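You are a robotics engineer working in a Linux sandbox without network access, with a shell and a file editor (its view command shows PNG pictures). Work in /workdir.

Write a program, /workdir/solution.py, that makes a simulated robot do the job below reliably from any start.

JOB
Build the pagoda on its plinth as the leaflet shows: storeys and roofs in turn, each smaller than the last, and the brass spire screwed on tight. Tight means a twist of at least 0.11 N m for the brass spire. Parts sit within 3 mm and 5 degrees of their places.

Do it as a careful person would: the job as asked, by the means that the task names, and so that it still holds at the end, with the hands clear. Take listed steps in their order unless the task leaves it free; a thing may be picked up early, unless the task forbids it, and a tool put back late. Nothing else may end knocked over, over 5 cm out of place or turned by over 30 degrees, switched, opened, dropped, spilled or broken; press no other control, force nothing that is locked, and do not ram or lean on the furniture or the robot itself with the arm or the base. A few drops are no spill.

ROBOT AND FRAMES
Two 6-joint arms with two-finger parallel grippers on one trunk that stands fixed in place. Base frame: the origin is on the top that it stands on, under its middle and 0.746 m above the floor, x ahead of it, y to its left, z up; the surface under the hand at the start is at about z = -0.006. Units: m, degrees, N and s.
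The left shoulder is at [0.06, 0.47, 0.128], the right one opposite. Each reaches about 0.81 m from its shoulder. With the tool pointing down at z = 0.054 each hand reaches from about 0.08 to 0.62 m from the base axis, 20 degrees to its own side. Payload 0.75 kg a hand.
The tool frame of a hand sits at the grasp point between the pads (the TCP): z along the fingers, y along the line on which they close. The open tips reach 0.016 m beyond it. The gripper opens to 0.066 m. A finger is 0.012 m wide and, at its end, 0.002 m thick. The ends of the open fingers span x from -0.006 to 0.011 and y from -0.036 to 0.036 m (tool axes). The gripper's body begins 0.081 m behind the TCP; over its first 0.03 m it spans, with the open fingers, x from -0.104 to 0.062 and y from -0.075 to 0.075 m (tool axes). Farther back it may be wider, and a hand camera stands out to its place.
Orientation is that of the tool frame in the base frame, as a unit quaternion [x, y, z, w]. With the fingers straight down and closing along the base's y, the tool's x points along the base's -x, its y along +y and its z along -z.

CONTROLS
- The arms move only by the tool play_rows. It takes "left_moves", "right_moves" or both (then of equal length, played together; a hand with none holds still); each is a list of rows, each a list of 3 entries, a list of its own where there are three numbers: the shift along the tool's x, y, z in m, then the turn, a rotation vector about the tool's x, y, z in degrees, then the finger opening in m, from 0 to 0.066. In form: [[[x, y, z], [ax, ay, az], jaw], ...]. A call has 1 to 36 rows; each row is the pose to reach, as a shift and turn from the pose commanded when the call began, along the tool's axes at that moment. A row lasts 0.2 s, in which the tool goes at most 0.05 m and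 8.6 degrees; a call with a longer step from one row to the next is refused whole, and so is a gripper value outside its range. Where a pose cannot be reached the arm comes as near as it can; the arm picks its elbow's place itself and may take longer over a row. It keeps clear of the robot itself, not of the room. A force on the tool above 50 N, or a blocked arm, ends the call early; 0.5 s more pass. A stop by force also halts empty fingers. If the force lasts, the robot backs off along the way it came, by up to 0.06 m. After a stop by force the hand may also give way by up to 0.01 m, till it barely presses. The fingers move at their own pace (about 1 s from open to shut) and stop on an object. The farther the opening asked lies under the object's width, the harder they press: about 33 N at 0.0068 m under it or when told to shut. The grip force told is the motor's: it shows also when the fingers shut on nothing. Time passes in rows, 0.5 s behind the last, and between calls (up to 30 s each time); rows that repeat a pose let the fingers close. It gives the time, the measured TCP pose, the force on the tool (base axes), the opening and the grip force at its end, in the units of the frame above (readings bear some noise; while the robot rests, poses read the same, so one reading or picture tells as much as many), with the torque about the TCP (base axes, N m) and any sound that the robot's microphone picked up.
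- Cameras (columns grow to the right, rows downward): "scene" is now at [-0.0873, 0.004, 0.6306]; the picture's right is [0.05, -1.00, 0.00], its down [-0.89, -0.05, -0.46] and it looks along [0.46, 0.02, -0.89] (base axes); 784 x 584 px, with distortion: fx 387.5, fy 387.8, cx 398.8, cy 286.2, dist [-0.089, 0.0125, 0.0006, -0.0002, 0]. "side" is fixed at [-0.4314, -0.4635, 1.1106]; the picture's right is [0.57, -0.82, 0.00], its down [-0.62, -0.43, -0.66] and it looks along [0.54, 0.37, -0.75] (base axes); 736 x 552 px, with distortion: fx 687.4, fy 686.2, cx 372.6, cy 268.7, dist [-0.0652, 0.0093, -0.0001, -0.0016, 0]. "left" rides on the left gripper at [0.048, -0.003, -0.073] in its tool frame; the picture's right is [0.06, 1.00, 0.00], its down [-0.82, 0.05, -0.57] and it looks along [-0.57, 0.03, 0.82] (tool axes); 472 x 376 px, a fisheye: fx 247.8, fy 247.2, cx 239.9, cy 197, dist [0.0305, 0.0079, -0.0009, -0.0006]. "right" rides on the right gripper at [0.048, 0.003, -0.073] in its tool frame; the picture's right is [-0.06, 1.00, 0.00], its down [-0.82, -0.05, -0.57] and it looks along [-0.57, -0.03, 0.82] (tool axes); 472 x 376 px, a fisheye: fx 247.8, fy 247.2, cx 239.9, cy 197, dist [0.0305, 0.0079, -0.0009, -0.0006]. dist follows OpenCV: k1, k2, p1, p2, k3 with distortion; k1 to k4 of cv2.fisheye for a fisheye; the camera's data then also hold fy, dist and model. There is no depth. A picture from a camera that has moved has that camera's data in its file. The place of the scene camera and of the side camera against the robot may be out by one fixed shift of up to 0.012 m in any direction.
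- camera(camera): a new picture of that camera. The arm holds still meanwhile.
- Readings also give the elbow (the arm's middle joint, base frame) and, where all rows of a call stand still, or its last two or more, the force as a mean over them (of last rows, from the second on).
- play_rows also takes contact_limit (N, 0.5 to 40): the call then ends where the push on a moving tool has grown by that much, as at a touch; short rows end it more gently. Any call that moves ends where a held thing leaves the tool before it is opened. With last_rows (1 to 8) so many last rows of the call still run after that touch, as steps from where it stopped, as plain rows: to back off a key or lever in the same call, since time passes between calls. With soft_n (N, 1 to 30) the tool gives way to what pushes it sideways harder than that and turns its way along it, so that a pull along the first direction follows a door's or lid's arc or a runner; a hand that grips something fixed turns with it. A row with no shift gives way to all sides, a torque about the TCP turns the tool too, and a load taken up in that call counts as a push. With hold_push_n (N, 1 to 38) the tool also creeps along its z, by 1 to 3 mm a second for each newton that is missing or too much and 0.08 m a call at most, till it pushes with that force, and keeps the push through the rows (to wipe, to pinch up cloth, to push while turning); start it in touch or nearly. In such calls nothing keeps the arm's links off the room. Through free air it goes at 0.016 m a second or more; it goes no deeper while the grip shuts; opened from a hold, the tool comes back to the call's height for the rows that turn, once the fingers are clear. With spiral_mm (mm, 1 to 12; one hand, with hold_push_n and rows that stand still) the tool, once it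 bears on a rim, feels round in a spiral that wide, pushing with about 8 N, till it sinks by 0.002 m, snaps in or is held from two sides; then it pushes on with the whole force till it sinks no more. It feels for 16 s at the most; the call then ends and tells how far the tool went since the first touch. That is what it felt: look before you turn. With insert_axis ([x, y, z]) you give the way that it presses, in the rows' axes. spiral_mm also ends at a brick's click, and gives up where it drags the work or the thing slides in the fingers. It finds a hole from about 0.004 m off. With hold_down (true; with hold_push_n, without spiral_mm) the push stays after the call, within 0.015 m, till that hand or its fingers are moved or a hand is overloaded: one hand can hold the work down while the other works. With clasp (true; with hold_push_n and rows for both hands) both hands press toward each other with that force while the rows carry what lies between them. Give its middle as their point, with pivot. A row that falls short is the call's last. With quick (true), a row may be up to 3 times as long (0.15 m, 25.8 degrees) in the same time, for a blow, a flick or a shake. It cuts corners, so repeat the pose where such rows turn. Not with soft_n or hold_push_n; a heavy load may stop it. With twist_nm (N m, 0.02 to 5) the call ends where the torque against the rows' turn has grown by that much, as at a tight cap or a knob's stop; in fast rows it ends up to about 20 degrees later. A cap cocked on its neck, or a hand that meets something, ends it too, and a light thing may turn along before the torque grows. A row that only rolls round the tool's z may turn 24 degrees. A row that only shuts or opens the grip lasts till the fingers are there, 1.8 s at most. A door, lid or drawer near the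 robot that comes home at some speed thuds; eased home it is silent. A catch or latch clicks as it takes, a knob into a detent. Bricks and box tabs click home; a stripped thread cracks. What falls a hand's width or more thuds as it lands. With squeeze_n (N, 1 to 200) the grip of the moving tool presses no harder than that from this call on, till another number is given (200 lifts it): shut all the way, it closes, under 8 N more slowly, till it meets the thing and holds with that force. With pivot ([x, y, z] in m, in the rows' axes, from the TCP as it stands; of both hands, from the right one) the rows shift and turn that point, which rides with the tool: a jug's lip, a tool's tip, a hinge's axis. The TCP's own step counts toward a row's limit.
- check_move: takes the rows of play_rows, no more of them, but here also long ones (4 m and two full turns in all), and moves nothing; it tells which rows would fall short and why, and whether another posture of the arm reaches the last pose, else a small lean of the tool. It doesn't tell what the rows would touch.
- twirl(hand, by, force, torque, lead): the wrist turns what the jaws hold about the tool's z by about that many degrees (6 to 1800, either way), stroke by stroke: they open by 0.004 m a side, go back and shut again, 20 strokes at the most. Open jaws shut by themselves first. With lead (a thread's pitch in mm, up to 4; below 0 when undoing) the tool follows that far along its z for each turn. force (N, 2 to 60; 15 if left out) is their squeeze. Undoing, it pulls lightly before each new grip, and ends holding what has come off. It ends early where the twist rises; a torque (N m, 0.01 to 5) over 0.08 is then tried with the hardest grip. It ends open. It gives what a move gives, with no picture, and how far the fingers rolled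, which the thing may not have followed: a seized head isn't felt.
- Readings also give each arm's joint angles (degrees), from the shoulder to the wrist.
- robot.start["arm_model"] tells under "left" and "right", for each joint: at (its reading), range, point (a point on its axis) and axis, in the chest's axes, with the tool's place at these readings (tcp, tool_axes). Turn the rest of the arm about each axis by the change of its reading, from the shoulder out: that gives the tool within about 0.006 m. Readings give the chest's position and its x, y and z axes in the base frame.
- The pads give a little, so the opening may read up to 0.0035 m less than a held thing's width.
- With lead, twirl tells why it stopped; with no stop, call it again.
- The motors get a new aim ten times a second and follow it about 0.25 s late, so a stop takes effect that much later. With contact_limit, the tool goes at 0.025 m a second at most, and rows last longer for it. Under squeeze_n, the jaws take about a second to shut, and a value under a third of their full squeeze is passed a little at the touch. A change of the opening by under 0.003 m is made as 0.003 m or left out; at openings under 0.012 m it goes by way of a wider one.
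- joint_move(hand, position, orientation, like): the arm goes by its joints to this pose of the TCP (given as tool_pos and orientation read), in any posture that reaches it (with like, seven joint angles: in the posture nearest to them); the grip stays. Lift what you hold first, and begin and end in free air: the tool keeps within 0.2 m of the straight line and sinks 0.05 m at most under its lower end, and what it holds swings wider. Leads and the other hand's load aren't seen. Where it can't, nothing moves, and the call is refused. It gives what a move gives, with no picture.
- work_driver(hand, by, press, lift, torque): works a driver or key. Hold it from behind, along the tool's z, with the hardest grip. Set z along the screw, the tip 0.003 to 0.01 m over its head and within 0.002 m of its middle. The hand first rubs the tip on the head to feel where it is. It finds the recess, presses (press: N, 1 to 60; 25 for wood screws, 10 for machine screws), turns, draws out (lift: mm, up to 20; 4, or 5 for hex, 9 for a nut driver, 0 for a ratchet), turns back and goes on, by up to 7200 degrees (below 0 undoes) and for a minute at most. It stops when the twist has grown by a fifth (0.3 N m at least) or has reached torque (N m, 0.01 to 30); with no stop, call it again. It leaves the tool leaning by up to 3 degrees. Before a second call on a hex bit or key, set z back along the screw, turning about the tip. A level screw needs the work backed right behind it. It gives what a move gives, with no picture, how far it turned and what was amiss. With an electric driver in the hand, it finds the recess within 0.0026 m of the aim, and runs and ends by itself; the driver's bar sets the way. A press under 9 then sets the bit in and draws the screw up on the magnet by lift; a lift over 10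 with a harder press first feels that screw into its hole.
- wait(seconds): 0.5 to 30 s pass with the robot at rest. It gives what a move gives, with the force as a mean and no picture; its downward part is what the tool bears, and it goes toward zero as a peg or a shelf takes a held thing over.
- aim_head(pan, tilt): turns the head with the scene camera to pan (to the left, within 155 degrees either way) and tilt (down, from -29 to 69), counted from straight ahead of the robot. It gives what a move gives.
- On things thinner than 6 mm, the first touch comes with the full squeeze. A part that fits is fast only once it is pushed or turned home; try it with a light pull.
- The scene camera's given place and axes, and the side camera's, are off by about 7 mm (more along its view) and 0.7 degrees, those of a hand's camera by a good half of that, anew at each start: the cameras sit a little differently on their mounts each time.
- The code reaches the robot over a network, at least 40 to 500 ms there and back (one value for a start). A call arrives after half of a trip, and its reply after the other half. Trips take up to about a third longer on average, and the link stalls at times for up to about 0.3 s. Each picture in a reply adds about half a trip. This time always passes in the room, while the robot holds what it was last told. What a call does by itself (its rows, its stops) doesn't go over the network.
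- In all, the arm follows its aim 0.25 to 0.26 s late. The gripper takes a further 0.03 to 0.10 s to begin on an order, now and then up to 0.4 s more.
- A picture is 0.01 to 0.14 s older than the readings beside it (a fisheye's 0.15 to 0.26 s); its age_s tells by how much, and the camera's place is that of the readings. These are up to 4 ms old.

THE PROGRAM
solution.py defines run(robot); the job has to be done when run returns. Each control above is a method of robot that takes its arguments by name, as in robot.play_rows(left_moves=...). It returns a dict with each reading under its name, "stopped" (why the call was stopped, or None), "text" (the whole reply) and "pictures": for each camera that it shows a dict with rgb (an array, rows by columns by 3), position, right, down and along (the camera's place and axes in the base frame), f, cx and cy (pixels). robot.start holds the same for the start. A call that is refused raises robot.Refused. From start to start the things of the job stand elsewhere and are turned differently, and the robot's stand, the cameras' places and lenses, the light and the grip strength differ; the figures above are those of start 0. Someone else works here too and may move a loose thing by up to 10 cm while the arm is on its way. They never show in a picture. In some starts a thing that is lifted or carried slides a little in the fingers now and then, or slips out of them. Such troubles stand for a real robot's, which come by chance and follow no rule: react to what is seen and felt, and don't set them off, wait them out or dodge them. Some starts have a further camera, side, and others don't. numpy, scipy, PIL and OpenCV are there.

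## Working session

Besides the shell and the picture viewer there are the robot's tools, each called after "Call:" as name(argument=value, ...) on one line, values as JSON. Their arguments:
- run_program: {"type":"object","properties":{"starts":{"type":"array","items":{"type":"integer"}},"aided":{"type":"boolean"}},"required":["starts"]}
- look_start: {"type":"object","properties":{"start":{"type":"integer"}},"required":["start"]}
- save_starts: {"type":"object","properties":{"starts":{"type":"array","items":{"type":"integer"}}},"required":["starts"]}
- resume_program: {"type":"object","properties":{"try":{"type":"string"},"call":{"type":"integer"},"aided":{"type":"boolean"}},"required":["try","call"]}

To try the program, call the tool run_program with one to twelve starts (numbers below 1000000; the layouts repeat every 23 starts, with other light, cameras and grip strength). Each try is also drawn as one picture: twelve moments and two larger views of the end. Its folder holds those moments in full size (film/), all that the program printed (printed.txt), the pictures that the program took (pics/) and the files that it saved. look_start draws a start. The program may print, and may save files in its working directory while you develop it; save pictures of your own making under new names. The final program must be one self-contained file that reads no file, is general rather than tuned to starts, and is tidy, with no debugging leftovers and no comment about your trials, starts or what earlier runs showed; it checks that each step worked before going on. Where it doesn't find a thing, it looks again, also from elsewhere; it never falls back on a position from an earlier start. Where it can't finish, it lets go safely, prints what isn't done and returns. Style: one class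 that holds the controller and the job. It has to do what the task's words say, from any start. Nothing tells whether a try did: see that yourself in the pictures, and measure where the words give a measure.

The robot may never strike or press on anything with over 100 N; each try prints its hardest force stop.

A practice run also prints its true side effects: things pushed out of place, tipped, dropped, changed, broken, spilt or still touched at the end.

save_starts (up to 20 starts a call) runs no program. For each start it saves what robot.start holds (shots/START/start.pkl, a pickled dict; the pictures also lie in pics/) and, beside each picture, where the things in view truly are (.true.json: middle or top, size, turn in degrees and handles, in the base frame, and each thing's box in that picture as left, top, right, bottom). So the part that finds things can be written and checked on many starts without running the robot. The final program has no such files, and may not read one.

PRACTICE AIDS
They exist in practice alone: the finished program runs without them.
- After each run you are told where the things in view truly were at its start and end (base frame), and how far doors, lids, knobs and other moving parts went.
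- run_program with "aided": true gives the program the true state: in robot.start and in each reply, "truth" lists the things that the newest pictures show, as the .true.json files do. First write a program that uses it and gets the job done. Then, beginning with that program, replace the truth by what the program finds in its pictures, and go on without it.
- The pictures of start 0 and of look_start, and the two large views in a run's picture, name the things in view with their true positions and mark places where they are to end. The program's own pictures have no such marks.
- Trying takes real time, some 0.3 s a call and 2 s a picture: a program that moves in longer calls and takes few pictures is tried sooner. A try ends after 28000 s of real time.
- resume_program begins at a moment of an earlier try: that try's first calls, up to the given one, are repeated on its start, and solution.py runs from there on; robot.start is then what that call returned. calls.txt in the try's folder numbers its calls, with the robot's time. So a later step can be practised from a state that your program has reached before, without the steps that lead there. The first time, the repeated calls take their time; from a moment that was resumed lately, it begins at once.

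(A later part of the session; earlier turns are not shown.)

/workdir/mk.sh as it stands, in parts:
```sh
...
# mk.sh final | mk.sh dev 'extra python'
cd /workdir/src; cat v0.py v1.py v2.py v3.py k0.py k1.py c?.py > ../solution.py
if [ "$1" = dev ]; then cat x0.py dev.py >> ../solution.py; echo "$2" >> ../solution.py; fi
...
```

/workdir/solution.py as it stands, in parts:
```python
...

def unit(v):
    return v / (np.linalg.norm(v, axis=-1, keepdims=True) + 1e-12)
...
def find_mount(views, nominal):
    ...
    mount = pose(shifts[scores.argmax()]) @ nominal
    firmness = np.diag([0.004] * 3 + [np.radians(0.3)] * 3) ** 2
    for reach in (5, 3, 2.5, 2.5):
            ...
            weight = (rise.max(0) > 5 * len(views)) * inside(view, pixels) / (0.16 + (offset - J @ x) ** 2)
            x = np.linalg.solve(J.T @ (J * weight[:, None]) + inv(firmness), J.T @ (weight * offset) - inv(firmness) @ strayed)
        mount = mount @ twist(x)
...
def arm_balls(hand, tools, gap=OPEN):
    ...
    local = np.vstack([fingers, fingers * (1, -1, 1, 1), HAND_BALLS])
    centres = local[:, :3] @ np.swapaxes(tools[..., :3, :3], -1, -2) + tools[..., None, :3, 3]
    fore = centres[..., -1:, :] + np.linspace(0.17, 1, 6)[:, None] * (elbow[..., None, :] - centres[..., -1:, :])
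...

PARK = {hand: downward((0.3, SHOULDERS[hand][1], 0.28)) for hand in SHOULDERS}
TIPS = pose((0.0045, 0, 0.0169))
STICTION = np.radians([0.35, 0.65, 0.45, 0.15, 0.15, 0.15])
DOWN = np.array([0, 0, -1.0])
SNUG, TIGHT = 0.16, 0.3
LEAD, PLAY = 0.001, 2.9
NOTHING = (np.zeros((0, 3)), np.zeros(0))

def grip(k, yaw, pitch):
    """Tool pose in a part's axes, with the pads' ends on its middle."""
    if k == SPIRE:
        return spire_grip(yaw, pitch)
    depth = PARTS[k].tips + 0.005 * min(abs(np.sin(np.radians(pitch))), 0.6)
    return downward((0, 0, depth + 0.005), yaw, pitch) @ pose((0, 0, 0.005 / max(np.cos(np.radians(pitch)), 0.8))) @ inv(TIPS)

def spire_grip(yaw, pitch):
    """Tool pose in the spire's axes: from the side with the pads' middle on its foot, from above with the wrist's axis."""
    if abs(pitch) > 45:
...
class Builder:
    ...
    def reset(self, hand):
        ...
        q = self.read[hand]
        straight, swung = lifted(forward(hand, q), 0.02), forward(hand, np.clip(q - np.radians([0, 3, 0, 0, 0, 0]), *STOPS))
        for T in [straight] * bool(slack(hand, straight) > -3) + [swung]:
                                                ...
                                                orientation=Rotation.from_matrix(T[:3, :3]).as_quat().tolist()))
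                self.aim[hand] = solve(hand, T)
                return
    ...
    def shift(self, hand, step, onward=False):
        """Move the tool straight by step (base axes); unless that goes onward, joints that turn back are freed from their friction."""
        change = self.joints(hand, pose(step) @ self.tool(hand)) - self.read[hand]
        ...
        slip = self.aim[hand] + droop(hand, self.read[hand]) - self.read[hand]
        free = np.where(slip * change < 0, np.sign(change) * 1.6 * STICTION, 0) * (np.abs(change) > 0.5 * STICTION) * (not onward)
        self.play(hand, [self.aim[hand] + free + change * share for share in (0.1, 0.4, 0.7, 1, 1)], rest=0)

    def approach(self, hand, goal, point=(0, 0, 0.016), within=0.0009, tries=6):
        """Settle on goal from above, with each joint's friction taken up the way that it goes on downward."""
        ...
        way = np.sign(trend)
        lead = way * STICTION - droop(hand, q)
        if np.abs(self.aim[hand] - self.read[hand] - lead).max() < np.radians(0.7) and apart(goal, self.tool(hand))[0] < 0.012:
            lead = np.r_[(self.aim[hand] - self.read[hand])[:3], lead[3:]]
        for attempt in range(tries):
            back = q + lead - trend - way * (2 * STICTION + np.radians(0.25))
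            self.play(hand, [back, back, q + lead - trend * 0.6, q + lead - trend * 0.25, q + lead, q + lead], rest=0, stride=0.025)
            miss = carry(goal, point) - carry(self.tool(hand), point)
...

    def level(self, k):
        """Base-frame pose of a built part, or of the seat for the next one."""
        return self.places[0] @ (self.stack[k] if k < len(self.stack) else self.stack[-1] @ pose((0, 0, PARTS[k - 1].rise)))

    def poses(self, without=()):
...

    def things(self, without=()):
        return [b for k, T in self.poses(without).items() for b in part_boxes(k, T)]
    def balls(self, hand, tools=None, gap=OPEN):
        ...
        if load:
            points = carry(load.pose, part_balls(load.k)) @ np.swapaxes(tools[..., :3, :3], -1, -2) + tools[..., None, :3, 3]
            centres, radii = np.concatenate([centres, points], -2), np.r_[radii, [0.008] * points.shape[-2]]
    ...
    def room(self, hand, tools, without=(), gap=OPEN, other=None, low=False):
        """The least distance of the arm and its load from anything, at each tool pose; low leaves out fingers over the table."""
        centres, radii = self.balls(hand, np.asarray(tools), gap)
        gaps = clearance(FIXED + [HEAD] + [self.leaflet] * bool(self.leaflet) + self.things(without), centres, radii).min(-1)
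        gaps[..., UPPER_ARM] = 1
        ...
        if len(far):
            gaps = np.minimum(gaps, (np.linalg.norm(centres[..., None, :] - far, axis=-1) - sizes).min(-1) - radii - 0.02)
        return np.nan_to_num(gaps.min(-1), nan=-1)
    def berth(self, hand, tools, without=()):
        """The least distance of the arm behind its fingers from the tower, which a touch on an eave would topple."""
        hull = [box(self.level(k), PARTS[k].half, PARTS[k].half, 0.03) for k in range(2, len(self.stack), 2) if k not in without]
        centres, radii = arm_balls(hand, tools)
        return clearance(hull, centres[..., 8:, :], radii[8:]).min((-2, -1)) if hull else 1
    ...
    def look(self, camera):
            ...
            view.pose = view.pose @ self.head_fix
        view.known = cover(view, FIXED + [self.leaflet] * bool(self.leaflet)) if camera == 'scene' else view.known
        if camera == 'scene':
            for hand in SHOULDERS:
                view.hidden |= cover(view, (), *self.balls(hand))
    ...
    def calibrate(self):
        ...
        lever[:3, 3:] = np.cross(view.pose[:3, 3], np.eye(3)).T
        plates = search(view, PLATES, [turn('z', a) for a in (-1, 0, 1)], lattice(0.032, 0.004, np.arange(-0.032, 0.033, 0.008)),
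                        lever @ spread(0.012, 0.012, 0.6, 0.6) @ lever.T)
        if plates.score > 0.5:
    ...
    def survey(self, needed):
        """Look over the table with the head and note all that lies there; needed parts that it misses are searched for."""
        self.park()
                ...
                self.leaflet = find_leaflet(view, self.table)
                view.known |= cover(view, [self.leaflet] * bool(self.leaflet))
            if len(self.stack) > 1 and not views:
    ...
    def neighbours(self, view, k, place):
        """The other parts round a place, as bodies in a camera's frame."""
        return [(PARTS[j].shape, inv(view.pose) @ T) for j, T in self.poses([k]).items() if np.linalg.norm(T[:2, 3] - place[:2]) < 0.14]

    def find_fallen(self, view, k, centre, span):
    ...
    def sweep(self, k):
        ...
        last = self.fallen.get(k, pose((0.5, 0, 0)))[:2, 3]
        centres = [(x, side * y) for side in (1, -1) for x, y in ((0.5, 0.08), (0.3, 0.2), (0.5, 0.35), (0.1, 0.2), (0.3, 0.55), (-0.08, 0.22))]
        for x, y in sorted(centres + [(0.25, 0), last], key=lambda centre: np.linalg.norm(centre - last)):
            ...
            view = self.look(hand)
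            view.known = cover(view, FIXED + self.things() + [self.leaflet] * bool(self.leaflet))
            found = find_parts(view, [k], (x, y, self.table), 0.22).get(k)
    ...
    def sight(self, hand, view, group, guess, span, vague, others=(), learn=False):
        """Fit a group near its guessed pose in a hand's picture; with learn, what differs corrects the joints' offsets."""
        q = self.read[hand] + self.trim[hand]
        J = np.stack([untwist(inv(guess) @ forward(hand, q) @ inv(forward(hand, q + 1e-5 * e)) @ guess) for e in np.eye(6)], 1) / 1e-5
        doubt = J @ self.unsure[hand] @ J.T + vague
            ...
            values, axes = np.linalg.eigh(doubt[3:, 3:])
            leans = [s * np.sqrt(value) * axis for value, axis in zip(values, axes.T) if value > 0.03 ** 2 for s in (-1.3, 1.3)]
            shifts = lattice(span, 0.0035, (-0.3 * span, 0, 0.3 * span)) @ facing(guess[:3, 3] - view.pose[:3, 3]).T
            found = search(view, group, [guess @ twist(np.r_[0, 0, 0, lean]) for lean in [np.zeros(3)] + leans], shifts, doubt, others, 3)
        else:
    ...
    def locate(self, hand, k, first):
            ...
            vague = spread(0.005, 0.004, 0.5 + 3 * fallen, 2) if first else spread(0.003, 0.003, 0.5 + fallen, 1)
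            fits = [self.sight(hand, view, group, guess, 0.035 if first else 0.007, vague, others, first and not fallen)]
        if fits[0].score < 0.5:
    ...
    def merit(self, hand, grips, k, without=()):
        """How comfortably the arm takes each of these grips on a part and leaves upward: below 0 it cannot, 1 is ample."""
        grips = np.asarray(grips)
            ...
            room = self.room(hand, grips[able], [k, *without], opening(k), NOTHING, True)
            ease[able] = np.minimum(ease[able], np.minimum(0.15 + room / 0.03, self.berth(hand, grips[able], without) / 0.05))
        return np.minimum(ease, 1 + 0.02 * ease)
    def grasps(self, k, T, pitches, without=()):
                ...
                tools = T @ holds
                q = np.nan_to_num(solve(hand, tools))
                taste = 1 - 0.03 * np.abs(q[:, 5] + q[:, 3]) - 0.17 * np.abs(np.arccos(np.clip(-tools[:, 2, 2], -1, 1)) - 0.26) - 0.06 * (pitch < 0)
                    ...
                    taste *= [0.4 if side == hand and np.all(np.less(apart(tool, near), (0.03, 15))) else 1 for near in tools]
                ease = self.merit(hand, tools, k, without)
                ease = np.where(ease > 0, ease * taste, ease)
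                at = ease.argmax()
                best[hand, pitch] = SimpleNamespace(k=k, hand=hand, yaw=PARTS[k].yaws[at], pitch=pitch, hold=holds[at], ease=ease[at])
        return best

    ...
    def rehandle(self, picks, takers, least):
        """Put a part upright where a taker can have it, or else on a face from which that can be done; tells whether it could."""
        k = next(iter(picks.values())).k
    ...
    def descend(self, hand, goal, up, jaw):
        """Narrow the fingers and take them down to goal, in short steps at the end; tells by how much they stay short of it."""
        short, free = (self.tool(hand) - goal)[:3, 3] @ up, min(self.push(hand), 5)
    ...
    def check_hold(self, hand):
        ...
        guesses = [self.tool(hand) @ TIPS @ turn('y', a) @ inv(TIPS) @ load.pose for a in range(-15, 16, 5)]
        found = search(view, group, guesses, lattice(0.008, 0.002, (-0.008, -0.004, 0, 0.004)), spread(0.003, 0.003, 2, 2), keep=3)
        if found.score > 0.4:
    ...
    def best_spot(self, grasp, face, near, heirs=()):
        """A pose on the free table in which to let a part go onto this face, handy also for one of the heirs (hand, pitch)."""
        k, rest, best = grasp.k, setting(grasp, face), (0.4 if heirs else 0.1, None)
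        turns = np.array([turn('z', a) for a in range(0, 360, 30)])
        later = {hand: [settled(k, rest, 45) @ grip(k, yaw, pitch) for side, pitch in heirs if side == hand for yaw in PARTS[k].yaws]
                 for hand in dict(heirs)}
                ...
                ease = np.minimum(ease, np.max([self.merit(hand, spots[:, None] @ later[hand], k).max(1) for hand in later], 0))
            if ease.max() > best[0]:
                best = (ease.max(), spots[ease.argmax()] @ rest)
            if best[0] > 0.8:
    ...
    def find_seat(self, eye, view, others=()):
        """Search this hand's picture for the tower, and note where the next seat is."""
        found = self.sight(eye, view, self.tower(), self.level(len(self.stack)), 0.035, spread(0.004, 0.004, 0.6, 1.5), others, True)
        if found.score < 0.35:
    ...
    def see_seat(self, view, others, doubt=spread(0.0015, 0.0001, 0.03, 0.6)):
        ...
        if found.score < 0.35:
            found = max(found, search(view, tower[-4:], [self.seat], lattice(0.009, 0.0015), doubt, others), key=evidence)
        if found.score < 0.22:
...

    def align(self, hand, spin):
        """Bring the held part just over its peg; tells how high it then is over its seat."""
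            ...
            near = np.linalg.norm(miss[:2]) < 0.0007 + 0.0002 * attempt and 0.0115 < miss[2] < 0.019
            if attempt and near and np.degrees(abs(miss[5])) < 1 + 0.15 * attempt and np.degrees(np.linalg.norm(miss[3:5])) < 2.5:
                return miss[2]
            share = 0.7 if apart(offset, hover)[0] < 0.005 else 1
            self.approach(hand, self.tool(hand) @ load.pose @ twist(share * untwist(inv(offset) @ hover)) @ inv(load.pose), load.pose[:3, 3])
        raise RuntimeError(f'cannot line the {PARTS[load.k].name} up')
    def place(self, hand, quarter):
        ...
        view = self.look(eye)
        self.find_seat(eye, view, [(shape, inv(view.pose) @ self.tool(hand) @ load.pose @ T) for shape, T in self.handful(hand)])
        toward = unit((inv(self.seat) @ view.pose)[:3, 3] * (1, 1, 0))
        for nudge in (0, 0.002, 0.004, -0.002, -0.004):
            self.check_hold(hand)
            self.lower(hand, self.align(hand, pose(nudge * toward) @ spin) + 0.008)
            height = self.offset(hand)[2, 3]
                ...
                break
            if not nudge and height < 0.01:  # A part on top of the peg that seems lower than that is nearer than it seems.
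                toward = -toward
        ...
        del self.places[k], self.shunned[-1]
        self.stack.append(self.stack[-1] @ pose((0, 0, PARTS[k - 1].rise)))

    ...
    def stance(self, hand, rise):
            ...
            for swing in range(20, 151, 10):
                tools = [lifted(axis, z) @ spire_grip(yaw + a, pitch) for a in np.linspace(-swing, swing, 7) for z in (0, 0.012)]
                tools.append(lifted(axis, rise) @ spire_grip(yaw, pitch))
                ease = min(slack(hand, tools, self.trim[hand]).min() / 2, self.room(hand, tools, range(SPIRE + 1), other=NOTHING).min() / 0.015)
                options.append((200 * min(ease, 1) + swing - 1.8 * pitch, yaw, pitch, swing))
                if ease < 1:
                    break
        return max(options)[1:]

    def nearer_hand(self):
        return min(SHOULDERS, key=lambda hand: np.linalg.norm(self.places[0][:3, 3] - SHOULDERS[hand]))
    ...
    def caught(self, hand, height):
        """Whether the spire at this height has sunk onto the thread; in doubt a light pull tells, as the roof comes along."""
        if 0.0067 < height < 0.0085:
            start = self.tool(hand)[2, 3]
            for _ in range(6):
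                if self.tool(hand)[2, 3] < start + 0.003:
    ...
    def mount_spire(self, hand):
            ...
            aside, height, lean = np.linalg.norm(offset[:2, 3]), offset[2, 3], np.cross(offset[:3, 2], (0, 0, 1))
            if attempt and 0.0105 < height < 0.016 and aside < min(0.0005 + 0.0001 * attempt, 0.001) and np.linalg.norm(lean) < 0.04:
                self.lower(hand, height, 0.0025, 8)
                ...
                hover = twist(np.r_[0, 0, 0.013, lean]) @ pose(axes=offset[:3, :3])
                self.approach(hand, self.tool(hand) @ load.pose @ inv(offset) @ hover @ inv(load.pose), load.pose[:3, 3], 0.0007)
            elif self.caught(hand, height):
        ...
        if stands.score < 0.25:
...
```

```bash
cd /workdir && cat > e.py <<'EOF'
from ed import *
sub('v2','firmness = np.diag([0.004] * 3 + [np.radians(0.3)] * 3) ** 2','firmness = inv(spread(0.004, 0.004, 0.3, 0.3))')
sub('v2','+ inv(firmness), J.T @ (weight * offset) - inv(firmness) @ strayed)','+ firmness, J.T @ (weight * offset) - firmness @ strayed)')
sub('c0','PARK = {','# The job\n\nPARK = {')
sub('c0','''TIPS = pose((0.0045, 0, 0.0169))
STICTION = np.radians([0.35, 0.65, 0.45, 0.15, 0.15, 0.15])
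DOWN = np.array([0, 0, -1.0])
SNUG, TIGHT = 0.16, 0.3
LEAD, PLAY = 0.001, 2.9
NOTHING = (np.zeros((0, 3)), np.zeros(0))
''','''DOWN = np.array([0, 0, -1.0])
TIPS = pose((0.0045, 0, 0.0169))  # The ends of the pads in the tool's axes.
STICTION = np.radians([0.35, 0.65, 0.45, 0.15, 0.15, 0.15])  # How far a command leads a joint before that moves.
SNUG, TIGHT = 0.16, 0.3  # Twists on the spire as they read (N m), with the wrist's friction in them.
LEAD = 0.001  # The pitch of the spire's thread.
PLAY = 2.9  # Degrees that a part can turn either way on its peg.
NOTHING = (np.zeros((0, 3)), np.zeros(0))  # No balls to keep clear of.
''')
sub('c0','''    return downward((0, 0, depth + 0.005), yaw, pitch) @ pose((0, 0, 0.005 / max(np.cos(np.radians(pitch)), 0.8))) @ inv(TIPS)''',
'''    ahead = 0.005 / max(np.cos(np.radians(pitch)), 0.8)
    return downward((0, 0, depth + 0.005), yaw, pitch) @ pose((0, 0, ahead)) @ inv(TIPS)''')
sub('c0',"""Tool pose in the spire's axes: from the side with the pads' middle on its foot, from above with the wrist's axis.""",
"""Tool pose in the spire's axes: its foot is at the pads' middle from the side, on the wrist's axis from above.""")
between('c0',"        straight, swung = lifted","                self.aim[hand] = solve(hand, T)",'''        straight = lifted(forward(hand, q), 0.02)
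        swung = forward(hand, np.clip(q - np.radians([0, 3, 0, 0, 0, 0]), *STOPS))
        for T in [straight] * bool(slack(hand, straight) > -3) + [swung]:
            try:
                self.note(self.robot.joint_move(hand=hand, position=T[:3, 3].tolist(),
                                                orientation=Rotation.from_matrix(T[:3, :3]).as_quat().tolist(),
                                                like=list(self.reply[hand + '_joint angles'])))
''')
sub('c0',"Move the tool straight by step (base axes); unless that goes onward, joints that turn back are freed from their friction.",
"Move the tool straight by step; unless that goes onward, take up the friction of joints that turn back.")
sub('c0','''        free = np.where(slip * change < 0, np.sign(change) * 1.6 * STICTION, 0) * (np.abs(change) > 0.5 * STICTION) * (not onward)
''','''        turning = (slip * change < 0) & (np.abs(change) > 0.5 * STICTION)
        free = 0 if onward else turning * np.sign(change) * 1.6 * STICTION
''')
sub('c0','''        if np.abs(self.aim[hand] - self.read[hand] - lead).max() < np.radians(0.7) and apart(goal, self.tool(hand))[0] < 0.012:
            lead = np.r_[(self.aim[hand] - self.read[hand])[:3], lead[3:]]
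''','''        if np.abs(now - lead).max() < np.radians(0.7) and apart(goal, self.tool(hand))[0] < 0.012:
            lead = np.r_[now[:3], lead[3:]]
''')
sub('c0','        lead = way * STICTION - droop(hand, q)\n','        lead, now = way * STICTION - droop(hand, q), self.aim[hand] - self.read[hand]\n')
sub('c0','''            self.play(hand, [back, back, q + lead - trend * 0.6, q + lead - trend * 0.25, q + lead, q + lead], rest=0, stride=0.025)''',
'''            down = [q + lead - trend * share for share in (0.6, 0.25, 0, 0)]
            self.play(hand, [back, back] + down, rest=0, stride=0.025)''')
sub('c0',', within=0.0009, tries=6):',', within=0.0009):');sub('c0','in range(tries):','in range(6):')
sub('c0','''        return self.places[0] @ (self.stack[k] if k < len(self.stack) else self.stack[-1] @ pose((0, 0, PARTS[k - 1].rise)))
''','''        return self.places[0] @ (self.stack[k] if k < len(self.stack) else self.next_seat())
''')
sub('c0','    def level(self, k):','''    def next_seat(self):
        """Where the next part belongs, in the plinth's axes."""
        return self.stack[-1] @ pose((0, 0, PARTS[len(self.stack) - 1].rise))

    def level(self, k):''')
sub('c1','self.stack.append(self.stack[-1] @ pose((0, 0, PARTS[k - 1].rise)))','self.stack.append(self.next_seat())')
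sub('c2','self.stack.append(self.stack[-1] @ pose((0, 0, PARTS[SPIRE - 1].rise)))','self.stack.append(self.next_seat())')
sub('c0','''carry(load.pose, part_balls(load.k)) @ np.swapaxes(tools[..., :3, :3], -1, -2) + tools[..., None, :3, 3]''','carry_each(tools, carry(load.pose, part_balls(load.k)))')
sub('k1','local[:, :3] @ np.swapaxes(tools[..., :3, :3], -1, -2) + tools[..., None, :3, 3]','carry_each(tools, local[:, :3])')
sub('v0','def unit(v):','''def carry_each(poses, points):
    return points @ np.swapaxes(poses[..., :3, :3], -1, -2) + poses[..., None, :3, 3]

def unit(v):''')
sub('c0',"The least distance of the arm and its load from anything, at each tool pose; low leaves out fingers over the table.",
"The least distance of arm and load from anything at each tool pose; with low, fingers may near the table.")
sub('c0','clearance(FIXED + [HEAD] + [self.leaflet] * bool(self.leaflet) + self.things(without)','clearance(self.fixtures() + [HEAD] + self.things(without)')
sub('c0','    def things(self, without=()):','''    def fixtures(self):
        return FIXED + [self.leaflet] if self.leaflet else FIXED

    def things(self, without=()):''')
sub('c0','''        view.known = cover(view, FIXED + [self.leaflet] * bool(self.leaflet)) if camera == 'scene' else view.known
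        if camera == 'scene':
''','''            view.known = cover(view, self.fixtures())
''')
sub('c0','view.known |= cover(view, [self.leaflet] * bool(self.leaflet))','view.known = cover(view, self.fixtures())')
sub('c0','cover(view, FIXED + self.things() + [self.leaflet] * bool(self.leaflet))','cover(view, self.fixtures() + self.things())')
sub('c0','''            gaps = np.minimum(gaps, (np.linalg.norm(centres[..., None, :] - far, axis=-1) - sizes).min(-1) - radii - 0.02)''',
'''            between = (np.linalg.norm(centres[..., None, :] - far, axis=-1) - sizes).min(-1) - radii
            gaps = np.minimum(gaps, between - 0.02)''')
sub('c0','''PARTS[k].half, 0.03) for k in range(2''','''PARTS[k].half, 0.03)
                for k in range(2''')
sub('c0','''        plates = search(view, PLATES, [turn('z', a) for a in (-1, 0, 1)], lattice(0.032, 0.004, np.arange(-0.032, 0.033, 0.008)),
                        lever @ spread(0.012, 0.012, 0.6, 0.6) @ lever.T)''','''        shifts = lattice(0.032, 0.004, np.arange(-0.032, 0.033, 0.008))
        doubt = lever @ spread(0.012, 0.012, 0.6, 0.6) @ lever.T
        plates = search(view, PLATES, [turn('z', a) for a in (-1, 0, 1)], shifts, doubt)''')
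sub('c0',"Look over the table with the head and note all that lies there; needed parts that it misses are searched for.","Note all that the head sees on the table, and search for those needed parts that it misses.")
sub('c0','self.poses([k]).items() if np.linalg.norm','self.poses([k]).items()\n                if np.linalg.norm')
sub('c0','''        centres = [(x, side * y) for side in (1, -1) for x, y in ((0.5, 0.08), (0.3, 0.2), (0.5, 0.35), (0.1, 0.2), (0.3, 0.55), (-0.08, 0.22))]''',
'''        one_side = (0.5, 0.08), (0.3, 0.2), (0.5, 0.35), (0.1, 0.2), (0.3, 0.55), (-0.08, 0.22)
        centres = [(x, side * y) for side in (1, -1) for x, y in one_side]''')
sub('c0',"Fit a group near its guessed pose in a hand's picture; with learn, what differs corrects the joints' offsets.","Fit a group near its guess in a hand's picture; with learn, what differs corrects the joints' offsets.")
sub('c0','''        J = np.stack([untwist(inv(guess) @ forward(hand, q) @ inv(forward(hand, q + 1e-5 * e)) @ guess) for e in np.eye(6)], 1) / 1e-5''',
'''        moves = forward(hand, q) @ inv(forward(hand, q + 1e-5 * np.eye(6)))
        J = np.stack([untwist(inv(guess) @ move @ guess) for move in moves], 1) / 1e-5''')
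sub('c0','''            leans = [s * np.sqrt(value) * axis for value, axis in zip(values, axes.T) if value > 0.03 ** 2 for s in (-1.3, 1.3)]
''','''            leans = [np.sqrt(value) * axis for value, axis in zip(values, axes.T) if value > 0.03 ** 2]
            guesses = [guess] + [guess @ twist(np.r_[0, 0, 0, s * lean]) for lean in leans for s in (-1.3, 1.3)]
''')
sub('c0','[guess @ twist(np.r_[0, 0, 0, lean]) for lean in [np.zeros(3)] + leans], shifts, doubt, others, 3)','guesses, shifts, doubt, others, keep=3)')
sub('c0','''            fits = [self.sight(hand, view, group, guess, 0.035 if first else 0.007, vague, others, first and not fallen)]''',
'''            span = 0.035 if first else 0.007
            fits = [self.sight(hand, view, group, guess, span, vague, others, learn=first and not fallen)]''')
# c1
sub('c1',"How comfortably the arm takes each of these grips on a part and leaves upward: below 0 it cannot, 1 is ample.","How easily the arm takes each of these grips on a part and leaves upward: below 0 it cannot, 1 is ample.")
sub('c1','''            ease[able] = np.minimum(ease[able], np.minimum(0.15 + room / 0.03, self.berth(hand, grips[able], without) / 0.05))''',
'''            berth = self.berth(hand, grips[able], without)
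            ease[able] = np.minimum(ease[able], np.minimum(0.15 + room / 0.03, berth / 0.05))''')
between('c1',"                q = np.nan_to_num(solve(hand, tools))","                ease = self.merit(hand, tools, k, without)",'''                q, slant = np.nan_to_num(solve(hand, tools)), np.arccos(np.clip(-tools[:, 2, 2], -1, 1))
                taste = 1 - 0.03 * np.abs(q[:, 5] + q[:, 3]) - 0.17 * np.abs(slant - 0.26) - 0.06 * (pitch < 0)
                for shunned in [tool for side, tool in self.shunned if side == hand]:
                    taste *= [0.4 if np.all(np.less(apart(shunned, tool), (0.03, 15))) else 1 for tool in tools]
''')
sub('c1','pitch=pitch, hold=holds[at], ease','pitch=pitch,\n                                                    hold=holds[at], ease')
sub('c1',"Put a part upright where a taker can have it, or else on a face from which that can be done; tells whether it could.","Put a part upright where a taker can have it, or on a face that leads there; tells whether it could.")
sub('c1',"Narrow the fingers and take them down to goal, in short steps at the end; tells by how much they stay short of it.","Narrow the fingers and take them down to goal, in short steps at the end; tells how far short they stay.")
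sub('c1','''        found = search(view, group, guesses, lattice(0.008, 0.002, (-0.008, -0.004, 0, 0.004)), spread''','''        shifts = lattice(0.008, 0.002, (-0.008, -0.004, 0, 0.004))
        found = search(view, group, guesses, shifts, spread''')
sub('c1',"A pose on the free table in which to let a part go onto this face, handy also for one of the heirs (hand, pitch).","A pose on the free table in which to let a part go onto this face, handy also for an heir (hand, pitch).")
between('c1',"        later = {hand:","            if ease.max() > best[0]:\n                best =",'''        later = {}
        for hand, pitch in heirs:
            later.setdefault(hand, []).extend(settled(k, rest, 45) @ grip(k, yaw, pitch) for yaw in PARTS[k].yaws)
        places = self.free_spots(1.42 * max(PARTS[k].half, 0.028) + 0.02, [k])
        for place in sorted(places, key=lambda place: np.linalg.norm(place - near)):
            ways = pose(place) @ turns
            ease = self.merit(grasp.hand, ways @ rest @ grasp.hold, k)
            if later and ease.max() > best[0]:
                afterwards = [self.merit(hand, ways[:, None] @ later[hand], k).max(1) for hand in later]
                ease = np.minimum(ease, np.max(afterwards, 0))
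''')
sub('c1','spots[ease.argmax()] @ rest','ways[ease.argmax()] @ rest')
sub('c1','''        found = self.sight(eye, view, self.tower(), self.level(len(self.stack)), 0.035, spread(0.004, 0.004, 0.6, 1.5), others, True)''',
'''        guess, vague = self.level(len(self.stack)), spread(0.004, 0.004, 0.6, 1.5)
        found = self.sight(eye, view, self.tower(), guess, 0.035, vague, others, learn=True)''')
sub('c1','''            found = max(found, search(view, tower[-4:], [self.seat], lattice(0.009, 0.0015), doubt, others), key=evidence)''',
'''            slid = search(view, tower[-4:], [self.seat], lattice(0.009, 0.0015), doubt, others)
            found = max(found, slid, key=evidence)''')
sub('c1','''            if attempt and near and np.degrees(abs(miss[5])) < 1 + 0.15 * attempt and np.degrees(np.linalg.norm(miss[3:5])) < 2.5:''',
'''            square = np.degrees(abs(miss[5])) < 1 + 0.15 * attempt and np.degrees(np.linalg.norm(miss[3:5])) < 2.5
            if attempt and near and square:''')
sub('c1','''            self.approach(hand, self.tool(hand) @ load.pose @ twist(share * untwist(inv(offset) @ hover)) @ inv(load.pose), load.pose[:3, 3])''',
'''            self.nudge(hand, twist(share * untwist(inv(offset) @ hover)), 0.0009)''')
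sub('c1','    def align(self, hand, spin):','''    def nudge(self, hand, step, within):
        """Move the held part by a step in its own axes."""
        held = self.held[hand].pose
        self.approach(hand, self.tool(hand) @ held @ step @ inv(held), held[:3, 3], within)

    def align(self, hand, spin):''')
sub('c2','self.approach(hand, self.tool(hand) @ load.pose @ inv(offset) @ hover @ inv(load.pose), load.pose[:3, 3], 0.0007)','self.nudge(hand, inv(offset) @ hover, 0.0007)')
sub('c1','''        self.find_seat(eye, view, [(shape, inv(view.pose) @ self.tool(hand) @ load.pose @ T) for shape, T in self.handful(hand)])''',
'''        carried = inv(view.pose) @ self.tool(hand) @ load.pose
        self.find_seat(eye, view, [(shape, carried @ T) for shape, T in self.handful(hand)])''')
sub('c1','for nudge in (0,','for aside in (0,');sub('c1','pose(nudge * toward)','pose(aside * toward)')
sub('c1','if not nudge and height < 0.01:  # A part on top of the peg that seems lower than that is nearer than it seems.','if not aside and height < 0.01:  # On top of the peg, a part that seems lower is nearer than it seems.')
# c2
between('c2',"                tools = [lifted(axis, z) @ spire_grip(yaw + a, pitch) for a in np.linspace","                options.append",'''                yaws = yaw + np.linspace(-swing, swing, 7)
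                tools = [lifted(axis, z) @ spire_grip(a, pitch) for a, z in [*product(yaws, (0, 0.012)), (yaw, rise)]]
                room = self.room(hand, tools, range(SPIRE + 1), other=NOTHING).min()
                ease = min(slack(hand, tools, self.trim[hand]).min() / 2, room / 0.015)
''')
sub('c2',"Whether the spire at this height has sunk onto the thread; in doubt a light pull tells, as the roof comes along.","Whether the spire at this height is on the thread; in doubt a light pull tells, as the roof comes along.")
sub('c2','''            if attempt and 0.0105 < height < 0.016 and aside < min(0.0005 + 0.0001 * attempt, 0.001) and np.linalg.norm(lean) < 0.04:''',
'''            over = 0.0105 < height < 0.016 and aside < min(0.0005 + 0.0001 * attempt, 0.001)
            if attempt and over and np.linalg.norm(lean) < 0.04:''')
sub('c2','''        stands = search(view, [(spire, np.eye(4))], [lifted(self.seat, 0.004)], lattice(0, 1, np.arange(-0.004, 0.0041, 0.001)),
                        spread(0.0002, 0.002, 0.7, 0.1), [(shape, found.pose @ T) for shape, T in tower[-3:]])''',
'''        rises = lattice(0, 1, np.arange(-0.004, 0.0041, 0.001))
        below = [(shape, found.pose @ T) for shape, T in tower[-3:]]
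        stands = search(view, alone(SPIRE), [lifted(self.seat, 0.004)], rises, spread(0.0002, 0.002, 0.7, 0.1), below)''')
sub('c2','yaw=yaw + now, pitch=pitch, slip','yaw=yaw + now, pitch=pitch,\n                                     slip')
sub('c2','''            self.swivel(hand, max(end, self.clasp.yaw - angle), 6 if free else 22, step, twist_nm=float(max(TIGHT - torque, 0.14)))''',
'''            more = float(max(TIGHT - torque, 0.14))
            self.swivel(hand, max(end, self.clasp.yaw - angle), 6 if free else 22, step, twist_nm=more)''')
sub('c2',"Measure with the head how each roof sits over the plinth; tells the largest share of a tolerance that is used.","Measure with the head how each roof sits over the plinth; tells the largest used share of a tolerance.")
between('c2',"            tools = [lifted(axis, z) @ spire_grip(yaw + a, pitch) for a in (twisted","        self.reach_top(hand, yaw + twisted",'''            tools = [lifted(axis, z) @ spire_grip(yaw + a, pitch)
                     for a in (twisted, *swings(back)[:2]) for z in (-0.012, 0.02)]
            room = self.room(hand, tools, range(SPIRE + 1)).min()
            return min(slack(hand, tools).min() / 8, room / 0.02, 1) - 0.01 * pitch + 0.02 * back

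        backs = [0, astray / 2, astray] if astray > 12 else [0]
        options = product(heading(self.places[0]) + QUARTERS, range(0, 41, 5), backs)
        yaw, pitch, back = max(options, key=lambda option: ease(*option))
''')
sub('c3',"""PARTS[len(self.stack):]] + ['the spire is not tight'] * (not self.tight)""","""PARTS[len(self.stack):]]
        missing += ['the spire is not tight'] * (not self.tight)""")
EOF
python3 e.py && cat > space.py <<'EOF'
import ast,re
s=open('/workdir/solution.py').read();L=s.split('\n');body=ast.parse(s).body;out=[];prev=None
big=lambda n:isinstance(n,(ast.FunctionDef,ast.ClassDef))
for n in body:
    gap=L[prev.end_lineno:n.lineno-1] if prev else []
    if prev and (big(n) or big(prev)):
        while gap and not gap[0]: gap.pop(0)
        gap=['','']+gap
    out+=gap+L[n.lineno-1:n.end_lineno];prev=n
open('/workdir/solution.py','w').write('\n'.join(out)+'\n')
EOF
sed -i 's|c?.py > ../solution.py$|c?.py > ../solution.py; python3 ../space.py|' mk.sh; cat mk.sh; ./mk.sh final; awk 'length($0)>120' solution.py; wc solution.py; grep -n "sight(" solution.py; cat mock.py | head -70
```

```text
#!/bin/bash
# mk.sh final | mk.sh dev 'extra python'
cd /workdir/src; cat v0.py v1.py v2.py v3.py k0.py k1.py c?.py > ../solution.py; python3 ../space.py
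if [ "$1" = dev ]; then cat x0.py dev.py >> ../solution.py; echo "$2" >> ../solution.py; fi
python3 -m py_compile ../solution.py
 1810 11813 93892 solution.py
1139:    def sight(self, hand, view, group, guess, span, vague, others=(), learn=False):
1175:            fits = [self.sight(hand, view, group, guess, span, vague, others, learn=first and not fallen)]
1415:        found = self.sight(eye, view, self.tower(), guess, 0.035, vague, others, learn=True)
from lib import *
import traceback
class Mock(Builder):
    def __init__(s,n,rng=None,mode=''):
        d=startof(n);th=truth(n);Builder.__init__(s,SimpleNamespace(start=d,Refused=KeyError));s.out='';s.head=(0,62);s.rng=rng;s.mode=mode;s.done=set()
        s.table=th[NAMES[1]]['foot_top_z'][0]
        if NAMES[9] not in th: th[NAMES[9]]=dict(name='spire',centre=[.608,-.154,0],yaw=117,tilt=102)
        s.places={k:settled(k,truepose(th[NAMES[k]])) for k in range(10)}
        v=make_view(d['pictures']['scene']);s.leaflet=find_leaflet(v,s.table);v.known=cover(v,FIXED+[s.leaflet]*bool(s.leaflet))
        m=cover(v,[box(b.pose,*(b.half+.03)) for b in s.things()])
        for h in SHOULDERS:
            c,r=arm_balls(h,toolof(d,h));m|=cover(v,(),c,r+.02);s.mount[h]=inv(toolof(d,h))@make_view(d['pictures'][h]).pose
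            s.read[h]=s.aim[h]=solve(h,PARK[h]);s.trim[h]=np.radians(rng.normal(0,[1,.5,.5,2.5,1.5,2.5])) if mode else np.zeros(6)
        v.smooth[m]=np.median(v.smooth[200:400,250:550].reshape(-1,3),0);s.floor=top_view(v,(.25,0,s.table),.62)
    def survey(s,needed):
        s.park();k=needed[-1]
        if s.mode and k not in s.done:
            s.done.add(k);P=s.free_spots(1.1*PARTS[k].half+.01,[k]);P=P[np.linalg.norm(P-s.places[k][:3,3],axis=1)<.1]
            if len(P):
                tilt=102 if k==9 else s.rng.choice([25,90,156,180] if k%2 else [0,15,25]) if s.mode=='tumble' else 0
                R=turn('z',s.rng.uniform(0,360))@turn('y',tilt);s.places[k]=pose(P[s.rng.integers(len(P))])@lifted(R,-carry(R,PARTS[k].shape.edges[:,0])[:,2].min())
                if tilt and k<9: s.out+=' (%d)'%tilt
    def follow(s,h,path,**o):
        if not np.isfinite(path).all(): raise RuntimeError('nan')
        s.aim[h]=np.clip(path[-1],*STOPS);s.read[h]=s.aim[h]+droop(h,s.aim[h]);s.gap[h]=s.jaw[h] or PARTS[min(9,len(s.stack))].width
    def reset(s,h): s.shift(h,-.02*DOWN)
    def approach(s,h,goal,*a,**k):
        q=s.joints(h,goal);s.follow(h,[q-droop(h,q)])
    def shift(s,h,step): s.approach(h,pose(step)@s.tool(h));return np.linalg.norm(step)
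    def locate(s,*a): return 0
    def check_hold(s,h): pass
    def push(s,h): return 0
    def lower(s,h,most,*a,**k): s.shift(h,.008*DOWN)
    def pick(s,g): s.out+=' %d%s%d'%(g.k,g.hand[0],g.pitch)+('/%.1f'%g.ease if g.ease<.5 else '');Builder.pick(s,g)
    def look(s,c): return SimpleNamespace(pose=I4)
    def find_seat(s,eye,*a):
        h=OTHER[eye];k=s.held[h].k;s.approach(h,s.shunned.pop()[1]);s.release(h);del s.places[k];s.stack.append(s.stack[-1]@pose((0,0,PARTS[k-1].rise)));raise StopIteration
    def mount_spire(s,h): s.held[h]=None;s.shift(h,.022*DOWN);s.stack.append(s.stack[-1]@pose((0,0,.028)));s.fingers(h,OPEN);s.park()
if __name__=='__main__':
  mode=sys.argv[2] if len(sys.argv)>2 else ''
  for n in eval(sys.argv[1]):
    t=time.time();b=Mock(n%23,np.random.default_rng(n),mode);bad=0
    for i in range(30):
        try: b.advance()
        except StopIteration: pass
        except RuntimeError as e:
            k=len(b.stack);b.out+=' [%s %s]'%(e,b.places[k][:2,3] if k in b.places else '');bad+=1
        if len(b.stack)>9 or bad>1: break
    print(n,'OK' if len(b.stack)>9 else 'FAIL',b.out,'%.0fs'%(time.time()-t),flush=True)
```

```bash
cd /workdir && cat > e.py <<'EOF'
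from ed import *
s=open('/workdir/src/c0.py').read()
i=s.index("        if span:\n");j=s.index("        else:\n            found = fit(view, group, inv(view.pose) @ guess");k=s.index("        if learn and found.score")
body=''.join(l[4:]+'\n' for l in s[i:j].split('\n')[1:-1])
open('/workdir/src/c0.py','w').write(s[:i]+body+s[k:])
sub('c0','stride=0.04, rest=1, **options):','stride=0.04, rest=1):')
sub('c0','self.follow(hand, path[1:], **options)','self.follow(hand, path[1:])')
sub('c0','''    def fingers(self, hand, jaw, **options):
        self.play(hand, [self.aim[hand]], jaw, rest=2, **options)''','''    def fingers(self, hand, jaw):
        self.play(hand, [self.aim[hand]], jaw, rest=2)''')
EOF
python3 e.py; ./mk.sh final; grep -n "self.fingers(\|self.play(" solution.py | cut -c1-150; head -12 lib.py; python3 mock.py 'range(0,23,4)'; sed -n '/^class Builder/,/def calibrate/p' solution.py | sed -n '/def shift/,/def berth/p;/def look/,$p'; sed -n '/def sight/,/def learn/p' solution.py
```

```text
869:        self.play(hand, [self.aim[hand]], jaw, rest=2)
879:        self.play(hand, [self.aim[hand] + free + change * share for share in (0.1, 0.4, 0.7, 1, 1)], rest=0)
894:            self.play(hand, [back, back] + down, rest=0, stride=0.025)
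984:        self.play(hand, stops - droop(hand, stops), stride=0.03 if self.held[hand] else 0.04)
1009:            self.fingers(hand, OPEN)
1281:        self.fingers(hand, 0)
1294:        self.fingers(hand, jaw)
1322:        self.fingers(hand, min(OPEN, self.gap[hand] + 0.022))
1336:                self.play(hand, [aim + bearing(hand, aim, 5), aim], rest=2)
1344:            self.play(hand, [self.aim[hand] - bearing(hand, self.aim[hand], self.push(hand) - push)])
1588:        self.fingers(hand, PARTS[SPIRE].width + 0.009)
1591:        self.play(hand, [solve(hand, axis @ turn('z', 20) @ inv(axis) @ aim), self.aim[hand]])
1592:        self.fingers(hand, OPEN)
1632:        self.fingers(hand, 0)
1740:        self.fingers(hand, OPEN)
1754:                self.fingers(hand, OPEN)
import os
os.environ['OPENBLAS_NUM_THREADS']='1'
for _f in ['v0','v1','v2','v3','k0','k1','CLASS','x0']:
    exec(compile(''.join(open(f).read() for f in sorted(__import__('glob').glob('/workdir/src/'+('c?' if _f=='CLASS' else _f)+'.py'))),_f,'exec'))
import glob,json,sys,time
from PIL import Image
def truth(s):
    th={}
    for f in glob.glob(f'/workdir/shots/{s}/pics/*.true.json'):
        for t in json.load(open(f))['things']: th[t['name']]=t
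    return th
def startof(s): return pickle.load(open(f'/workdir/shots/{s}/start.pkl','rb'))
0 OK  1r10 2l10 3l10 4l10 5r10 6l10 7l20 8r10 9r78 9r5 4s
4 OK  1r36 2l10 3l10 4l10 5r0 5l36 6l10 7l10 8l36 9l78/0.4 9l0 4s
8 OK  1l20 2l10 3l10 4l20 5r0 5l36 6l10 7l10 8r0 8l36 9r68 9l0 5s
12 OK  1r10 2l10 3l10 4r10 5r10 6l10 7l10 8r36 9r102 9r68 9r5 4s
16 OK  1r10 2l10 3l20 4r10 5r10 6l20 7r36 8r10 9r102 9r68 9r0 4s
20 OK  1r10 2l10 3l20 4r10 5r10 6l10 7l-10 8r20 9r68 9l10 4s
    def shift(self, hand, step, onward=False):
        """Move the tool straight by step; unless that goes onward, take up the friction of joints that turn back."""
        change = self.joints(hand, pose(step) @ self.tool(hand)) - self.read[hand]
        if not np.isfinite(change).all():
            raise RuntimeError(f'the {hand} arm is at the end of its reach')
        slip = self.aim[hand] + droop(hand, self.read[hand]) - self.read[hand]
        turning = (slip * change < 0) & (np.abs(change) > 0.5 * STICTION)
        free = 0 if onward else turning * np.sign(change) * 1.6 * STICTION
        self.play(hand, [self.aim[hand] + free + change * share for share in (0.1, 0.4, 0.7, 1, 1)], rest=0)

    def approach(self, hand, goal, point=(0, 0, 0.016), within=0.0009):
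        """Settle on goal from above, with each joint's friction taken up the way that it goes on downward."""
        q = self.joints(hand, goal)
        trend = self.joints(hand, lifted(goal, -0.008)) - q
        if not np.isfinite(trend).all():
            raise RuntimeError(f'the {hand} arm cannot reach its goal')
        way = np.sign(trend)
        lead, now = way * STICTION - droop(hand, q), self.aim[hand] - self.read[hand]
        if np.abs(now - lead).max() < np.radians(0.7) and apart(goal, self.tool(hand))[0] < 0.012:
            lead = np.r_[now[:3], lead[3:]]
        for attempt in range(6):
            back = q + lead - trend - way * (2 * STICTION + np.radians(0.25))
            down = [q + lead - trend * share for share in (0.6, 0.25, 0, 0)]
            self.play(hand, [back, back] + down, rest=0, stride=0.025)
            miss = carry(goal, point) - carry(self.tool(hand), point)
            if np.linalg.norm(miss * (1, 1, 0.5)) < within * (1 + 0.1 * attempt):
                break
            lead = lead + (q - self.read[hand]) * (0.9, 0.9, 0.9, 0.5, 0.5, 0.5) / (1 + 0.5 * attempt)
        return way * STICTION

    # Keeping clear

    def next_seat(self):
        """Where the next part belongs, in the plinth's axes."""
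        return self.stack[-1] @ pose((0, 0, PARTS[len(self.stack) - 1].rise))

    def level(self, k):
        """Base-frame pose of a built part, or of the seat for the next one."""
        return self.places[0] @ (self.stack[k] if k < len(self.stack) else self.next_seat())

    def poses(self, without=()):
        poses = {**self.places, **{k: self.level(k) for k in range(len(self.stack)) if 0 in self.places}}
        return {k: T for k, T in poses.items() if k not in without}

    def fixtures(self):
        return FIXED + [self.leaflet] if self.leaflet else FIXED

    def things(self, without=()):
        return [b for k, T in self.poses(without).items() for b in part_boxes(k, T)]

    def balls(self, hand, tools=None, gap=OPEN):
        tools, load = self.tool(hand) if tools is None else tools, self.held[hand]
        centres, radii = arm_balls(hand, tools, PARTS[load.k].width if load else gap)
        if load:
            points = carry_each(tools, carry(load.pose, part_balls(load.k)))
            centres, radii = np.concatenate([centres, points], -2), np.r_[radii, [0.008] * points.shape[-2]]
        return centres, radii

    def room(self, hand, tools, without=(), gap=OPEN, other=None, low=False):
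        """The least distance of arm and load from anything at each tool pose; with low, fingers may near the table."""
        centres, radii = self.balls(hand, np.asarray(tools), gap)
        gaps = clearance(self.fixtures() + [HEAD] + self.things(without), centres, radii).min(-1)
        gaps[..., UPPER_ARM] = 1
        height = centres[..., 2] - radii - self.table
        height[..., :8] += low
        height[..., UPPER_ARM.stop:] += low
        gaps = np.minimum(gaps, height)
        far, sizes = self.balls(OTHER[hand]) if other is None else other
        if len(far):
            between = (np.linalg.norm(centres[..., None, :] - far, axis=-1) - sizes).min(-1) - radii
            gaps = np.minimum(gaps, between - 0.02)
        return np.nan_to_num(gaps.min(-1), nan=-1)

    def berth(self, hand, tools, without=()):
    def look(self, camera):
        view = make_view(self.robot.camera(camera=camera)['pictures'][camera])
        if camera in self.mount:
            view.pose = self.tool(camera) @ self.mount[camera]
            view.hidden = finger_mask(view, self.mount[camera], self.gap[camera])
        elif camera == 'scene':
            view.pose = view.pose @ self.head_fix
            view.known = cover(view, self.fixtures())
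            for hand in SHOULDERS:
                view.hidden |= cover(view, (), *self.balls(hand))
        return view

    def calibrate(self):
    def sight(self, hand, view, group, guess, span, vague, others=(), learn=False):
        """Fit a group near its guess in a hand's picture; with learn, what differs corrects the joints' offsets."""
        q = self.read[hand] + self.trim[hand]
        moves = forward(hand, q) @ inv(forward(hand, q + 1e-5 * np.eye(6)))
        J = np.stack([untwist(inv(guess) @ move @ guess) for move in moves], 1) / 1e-5
        doubt = J @ self.unsure[hand] @ J.T + vague
        values, axes = np.linalg.eigh(doubt[3:, 3:])
        leans = [np.sqrt(value) * axis for value, axis in zip(values, axes.T) if value > 0.03 ** 2]
        guesses = [guess] + [guess @ twist(np.r_[0, 0, 0, s * lean]) for lean in leans for s in (-1.3, 1.3)]
        shifts = lattice(span, 0.0035, (-0.3 * span, 0, 0.3 * span)) @ facing(guess[:3, 3] - view.pose[:3, 3]).T
        found = search(view, group, guesses, shifts, doubt, others, keep=3)
        if learn and found.score > 0.4:
            self.learn(hand, J, untwist(inv(guess) @ view.pose @ found.pose), vague + 3 * found.doubt)
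            view.pose = self.tool(hand) @ self.mount[hand]
        return found

    def learn(self, hand, J, miss, noise):
```

```bash
cd /workdir && python3 -c "
from ed import *
sub('c3','except (RuntimeError, self.robot.Refused)','except (RuntimeError, ValueError, LookupError, self.robot.Refused)')" && ./mk.sh final && grep -c "DEV\|pickle\|truth" solution.py; tail -32 solution.py; cp solution.py final_043.py
```

```text
0
            self.crown()
        elif not self.tight:
            self.screw()
        elif self.inspect() < min(0.8 + 0.03 * len(self.tops), 1):
            return True
        else:
            self.straighten()
        return False

    def attempt(self, step):
        """The result of a step, or None if it went wrong."""
        try:
            return bool(step())
        except (RuntimeError, ValueError, LookupError, self.robot.Refused) as trouble:
            print(f'Trouble: {trouble}')
            self.troubles += 1
            return None

    def build(self):
        for _ in range(60):
            done = self.attempt(self.advance)
            if done or self.troubles > 15:
                break
        self.attempt(self.recover)
        self.attempt(self.park)
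        missing = [f'the {part.name} is not set' for part in PARTS[len(self.stack):]]
        missing += ['the spire is not tight'] * (not self.tight)
        print('The pagoda is built.' if done else 'Not done: ' + ', '.join(missing or ['the tower may be twisted']))


def run(robot):
    Builder(robot).build()
```

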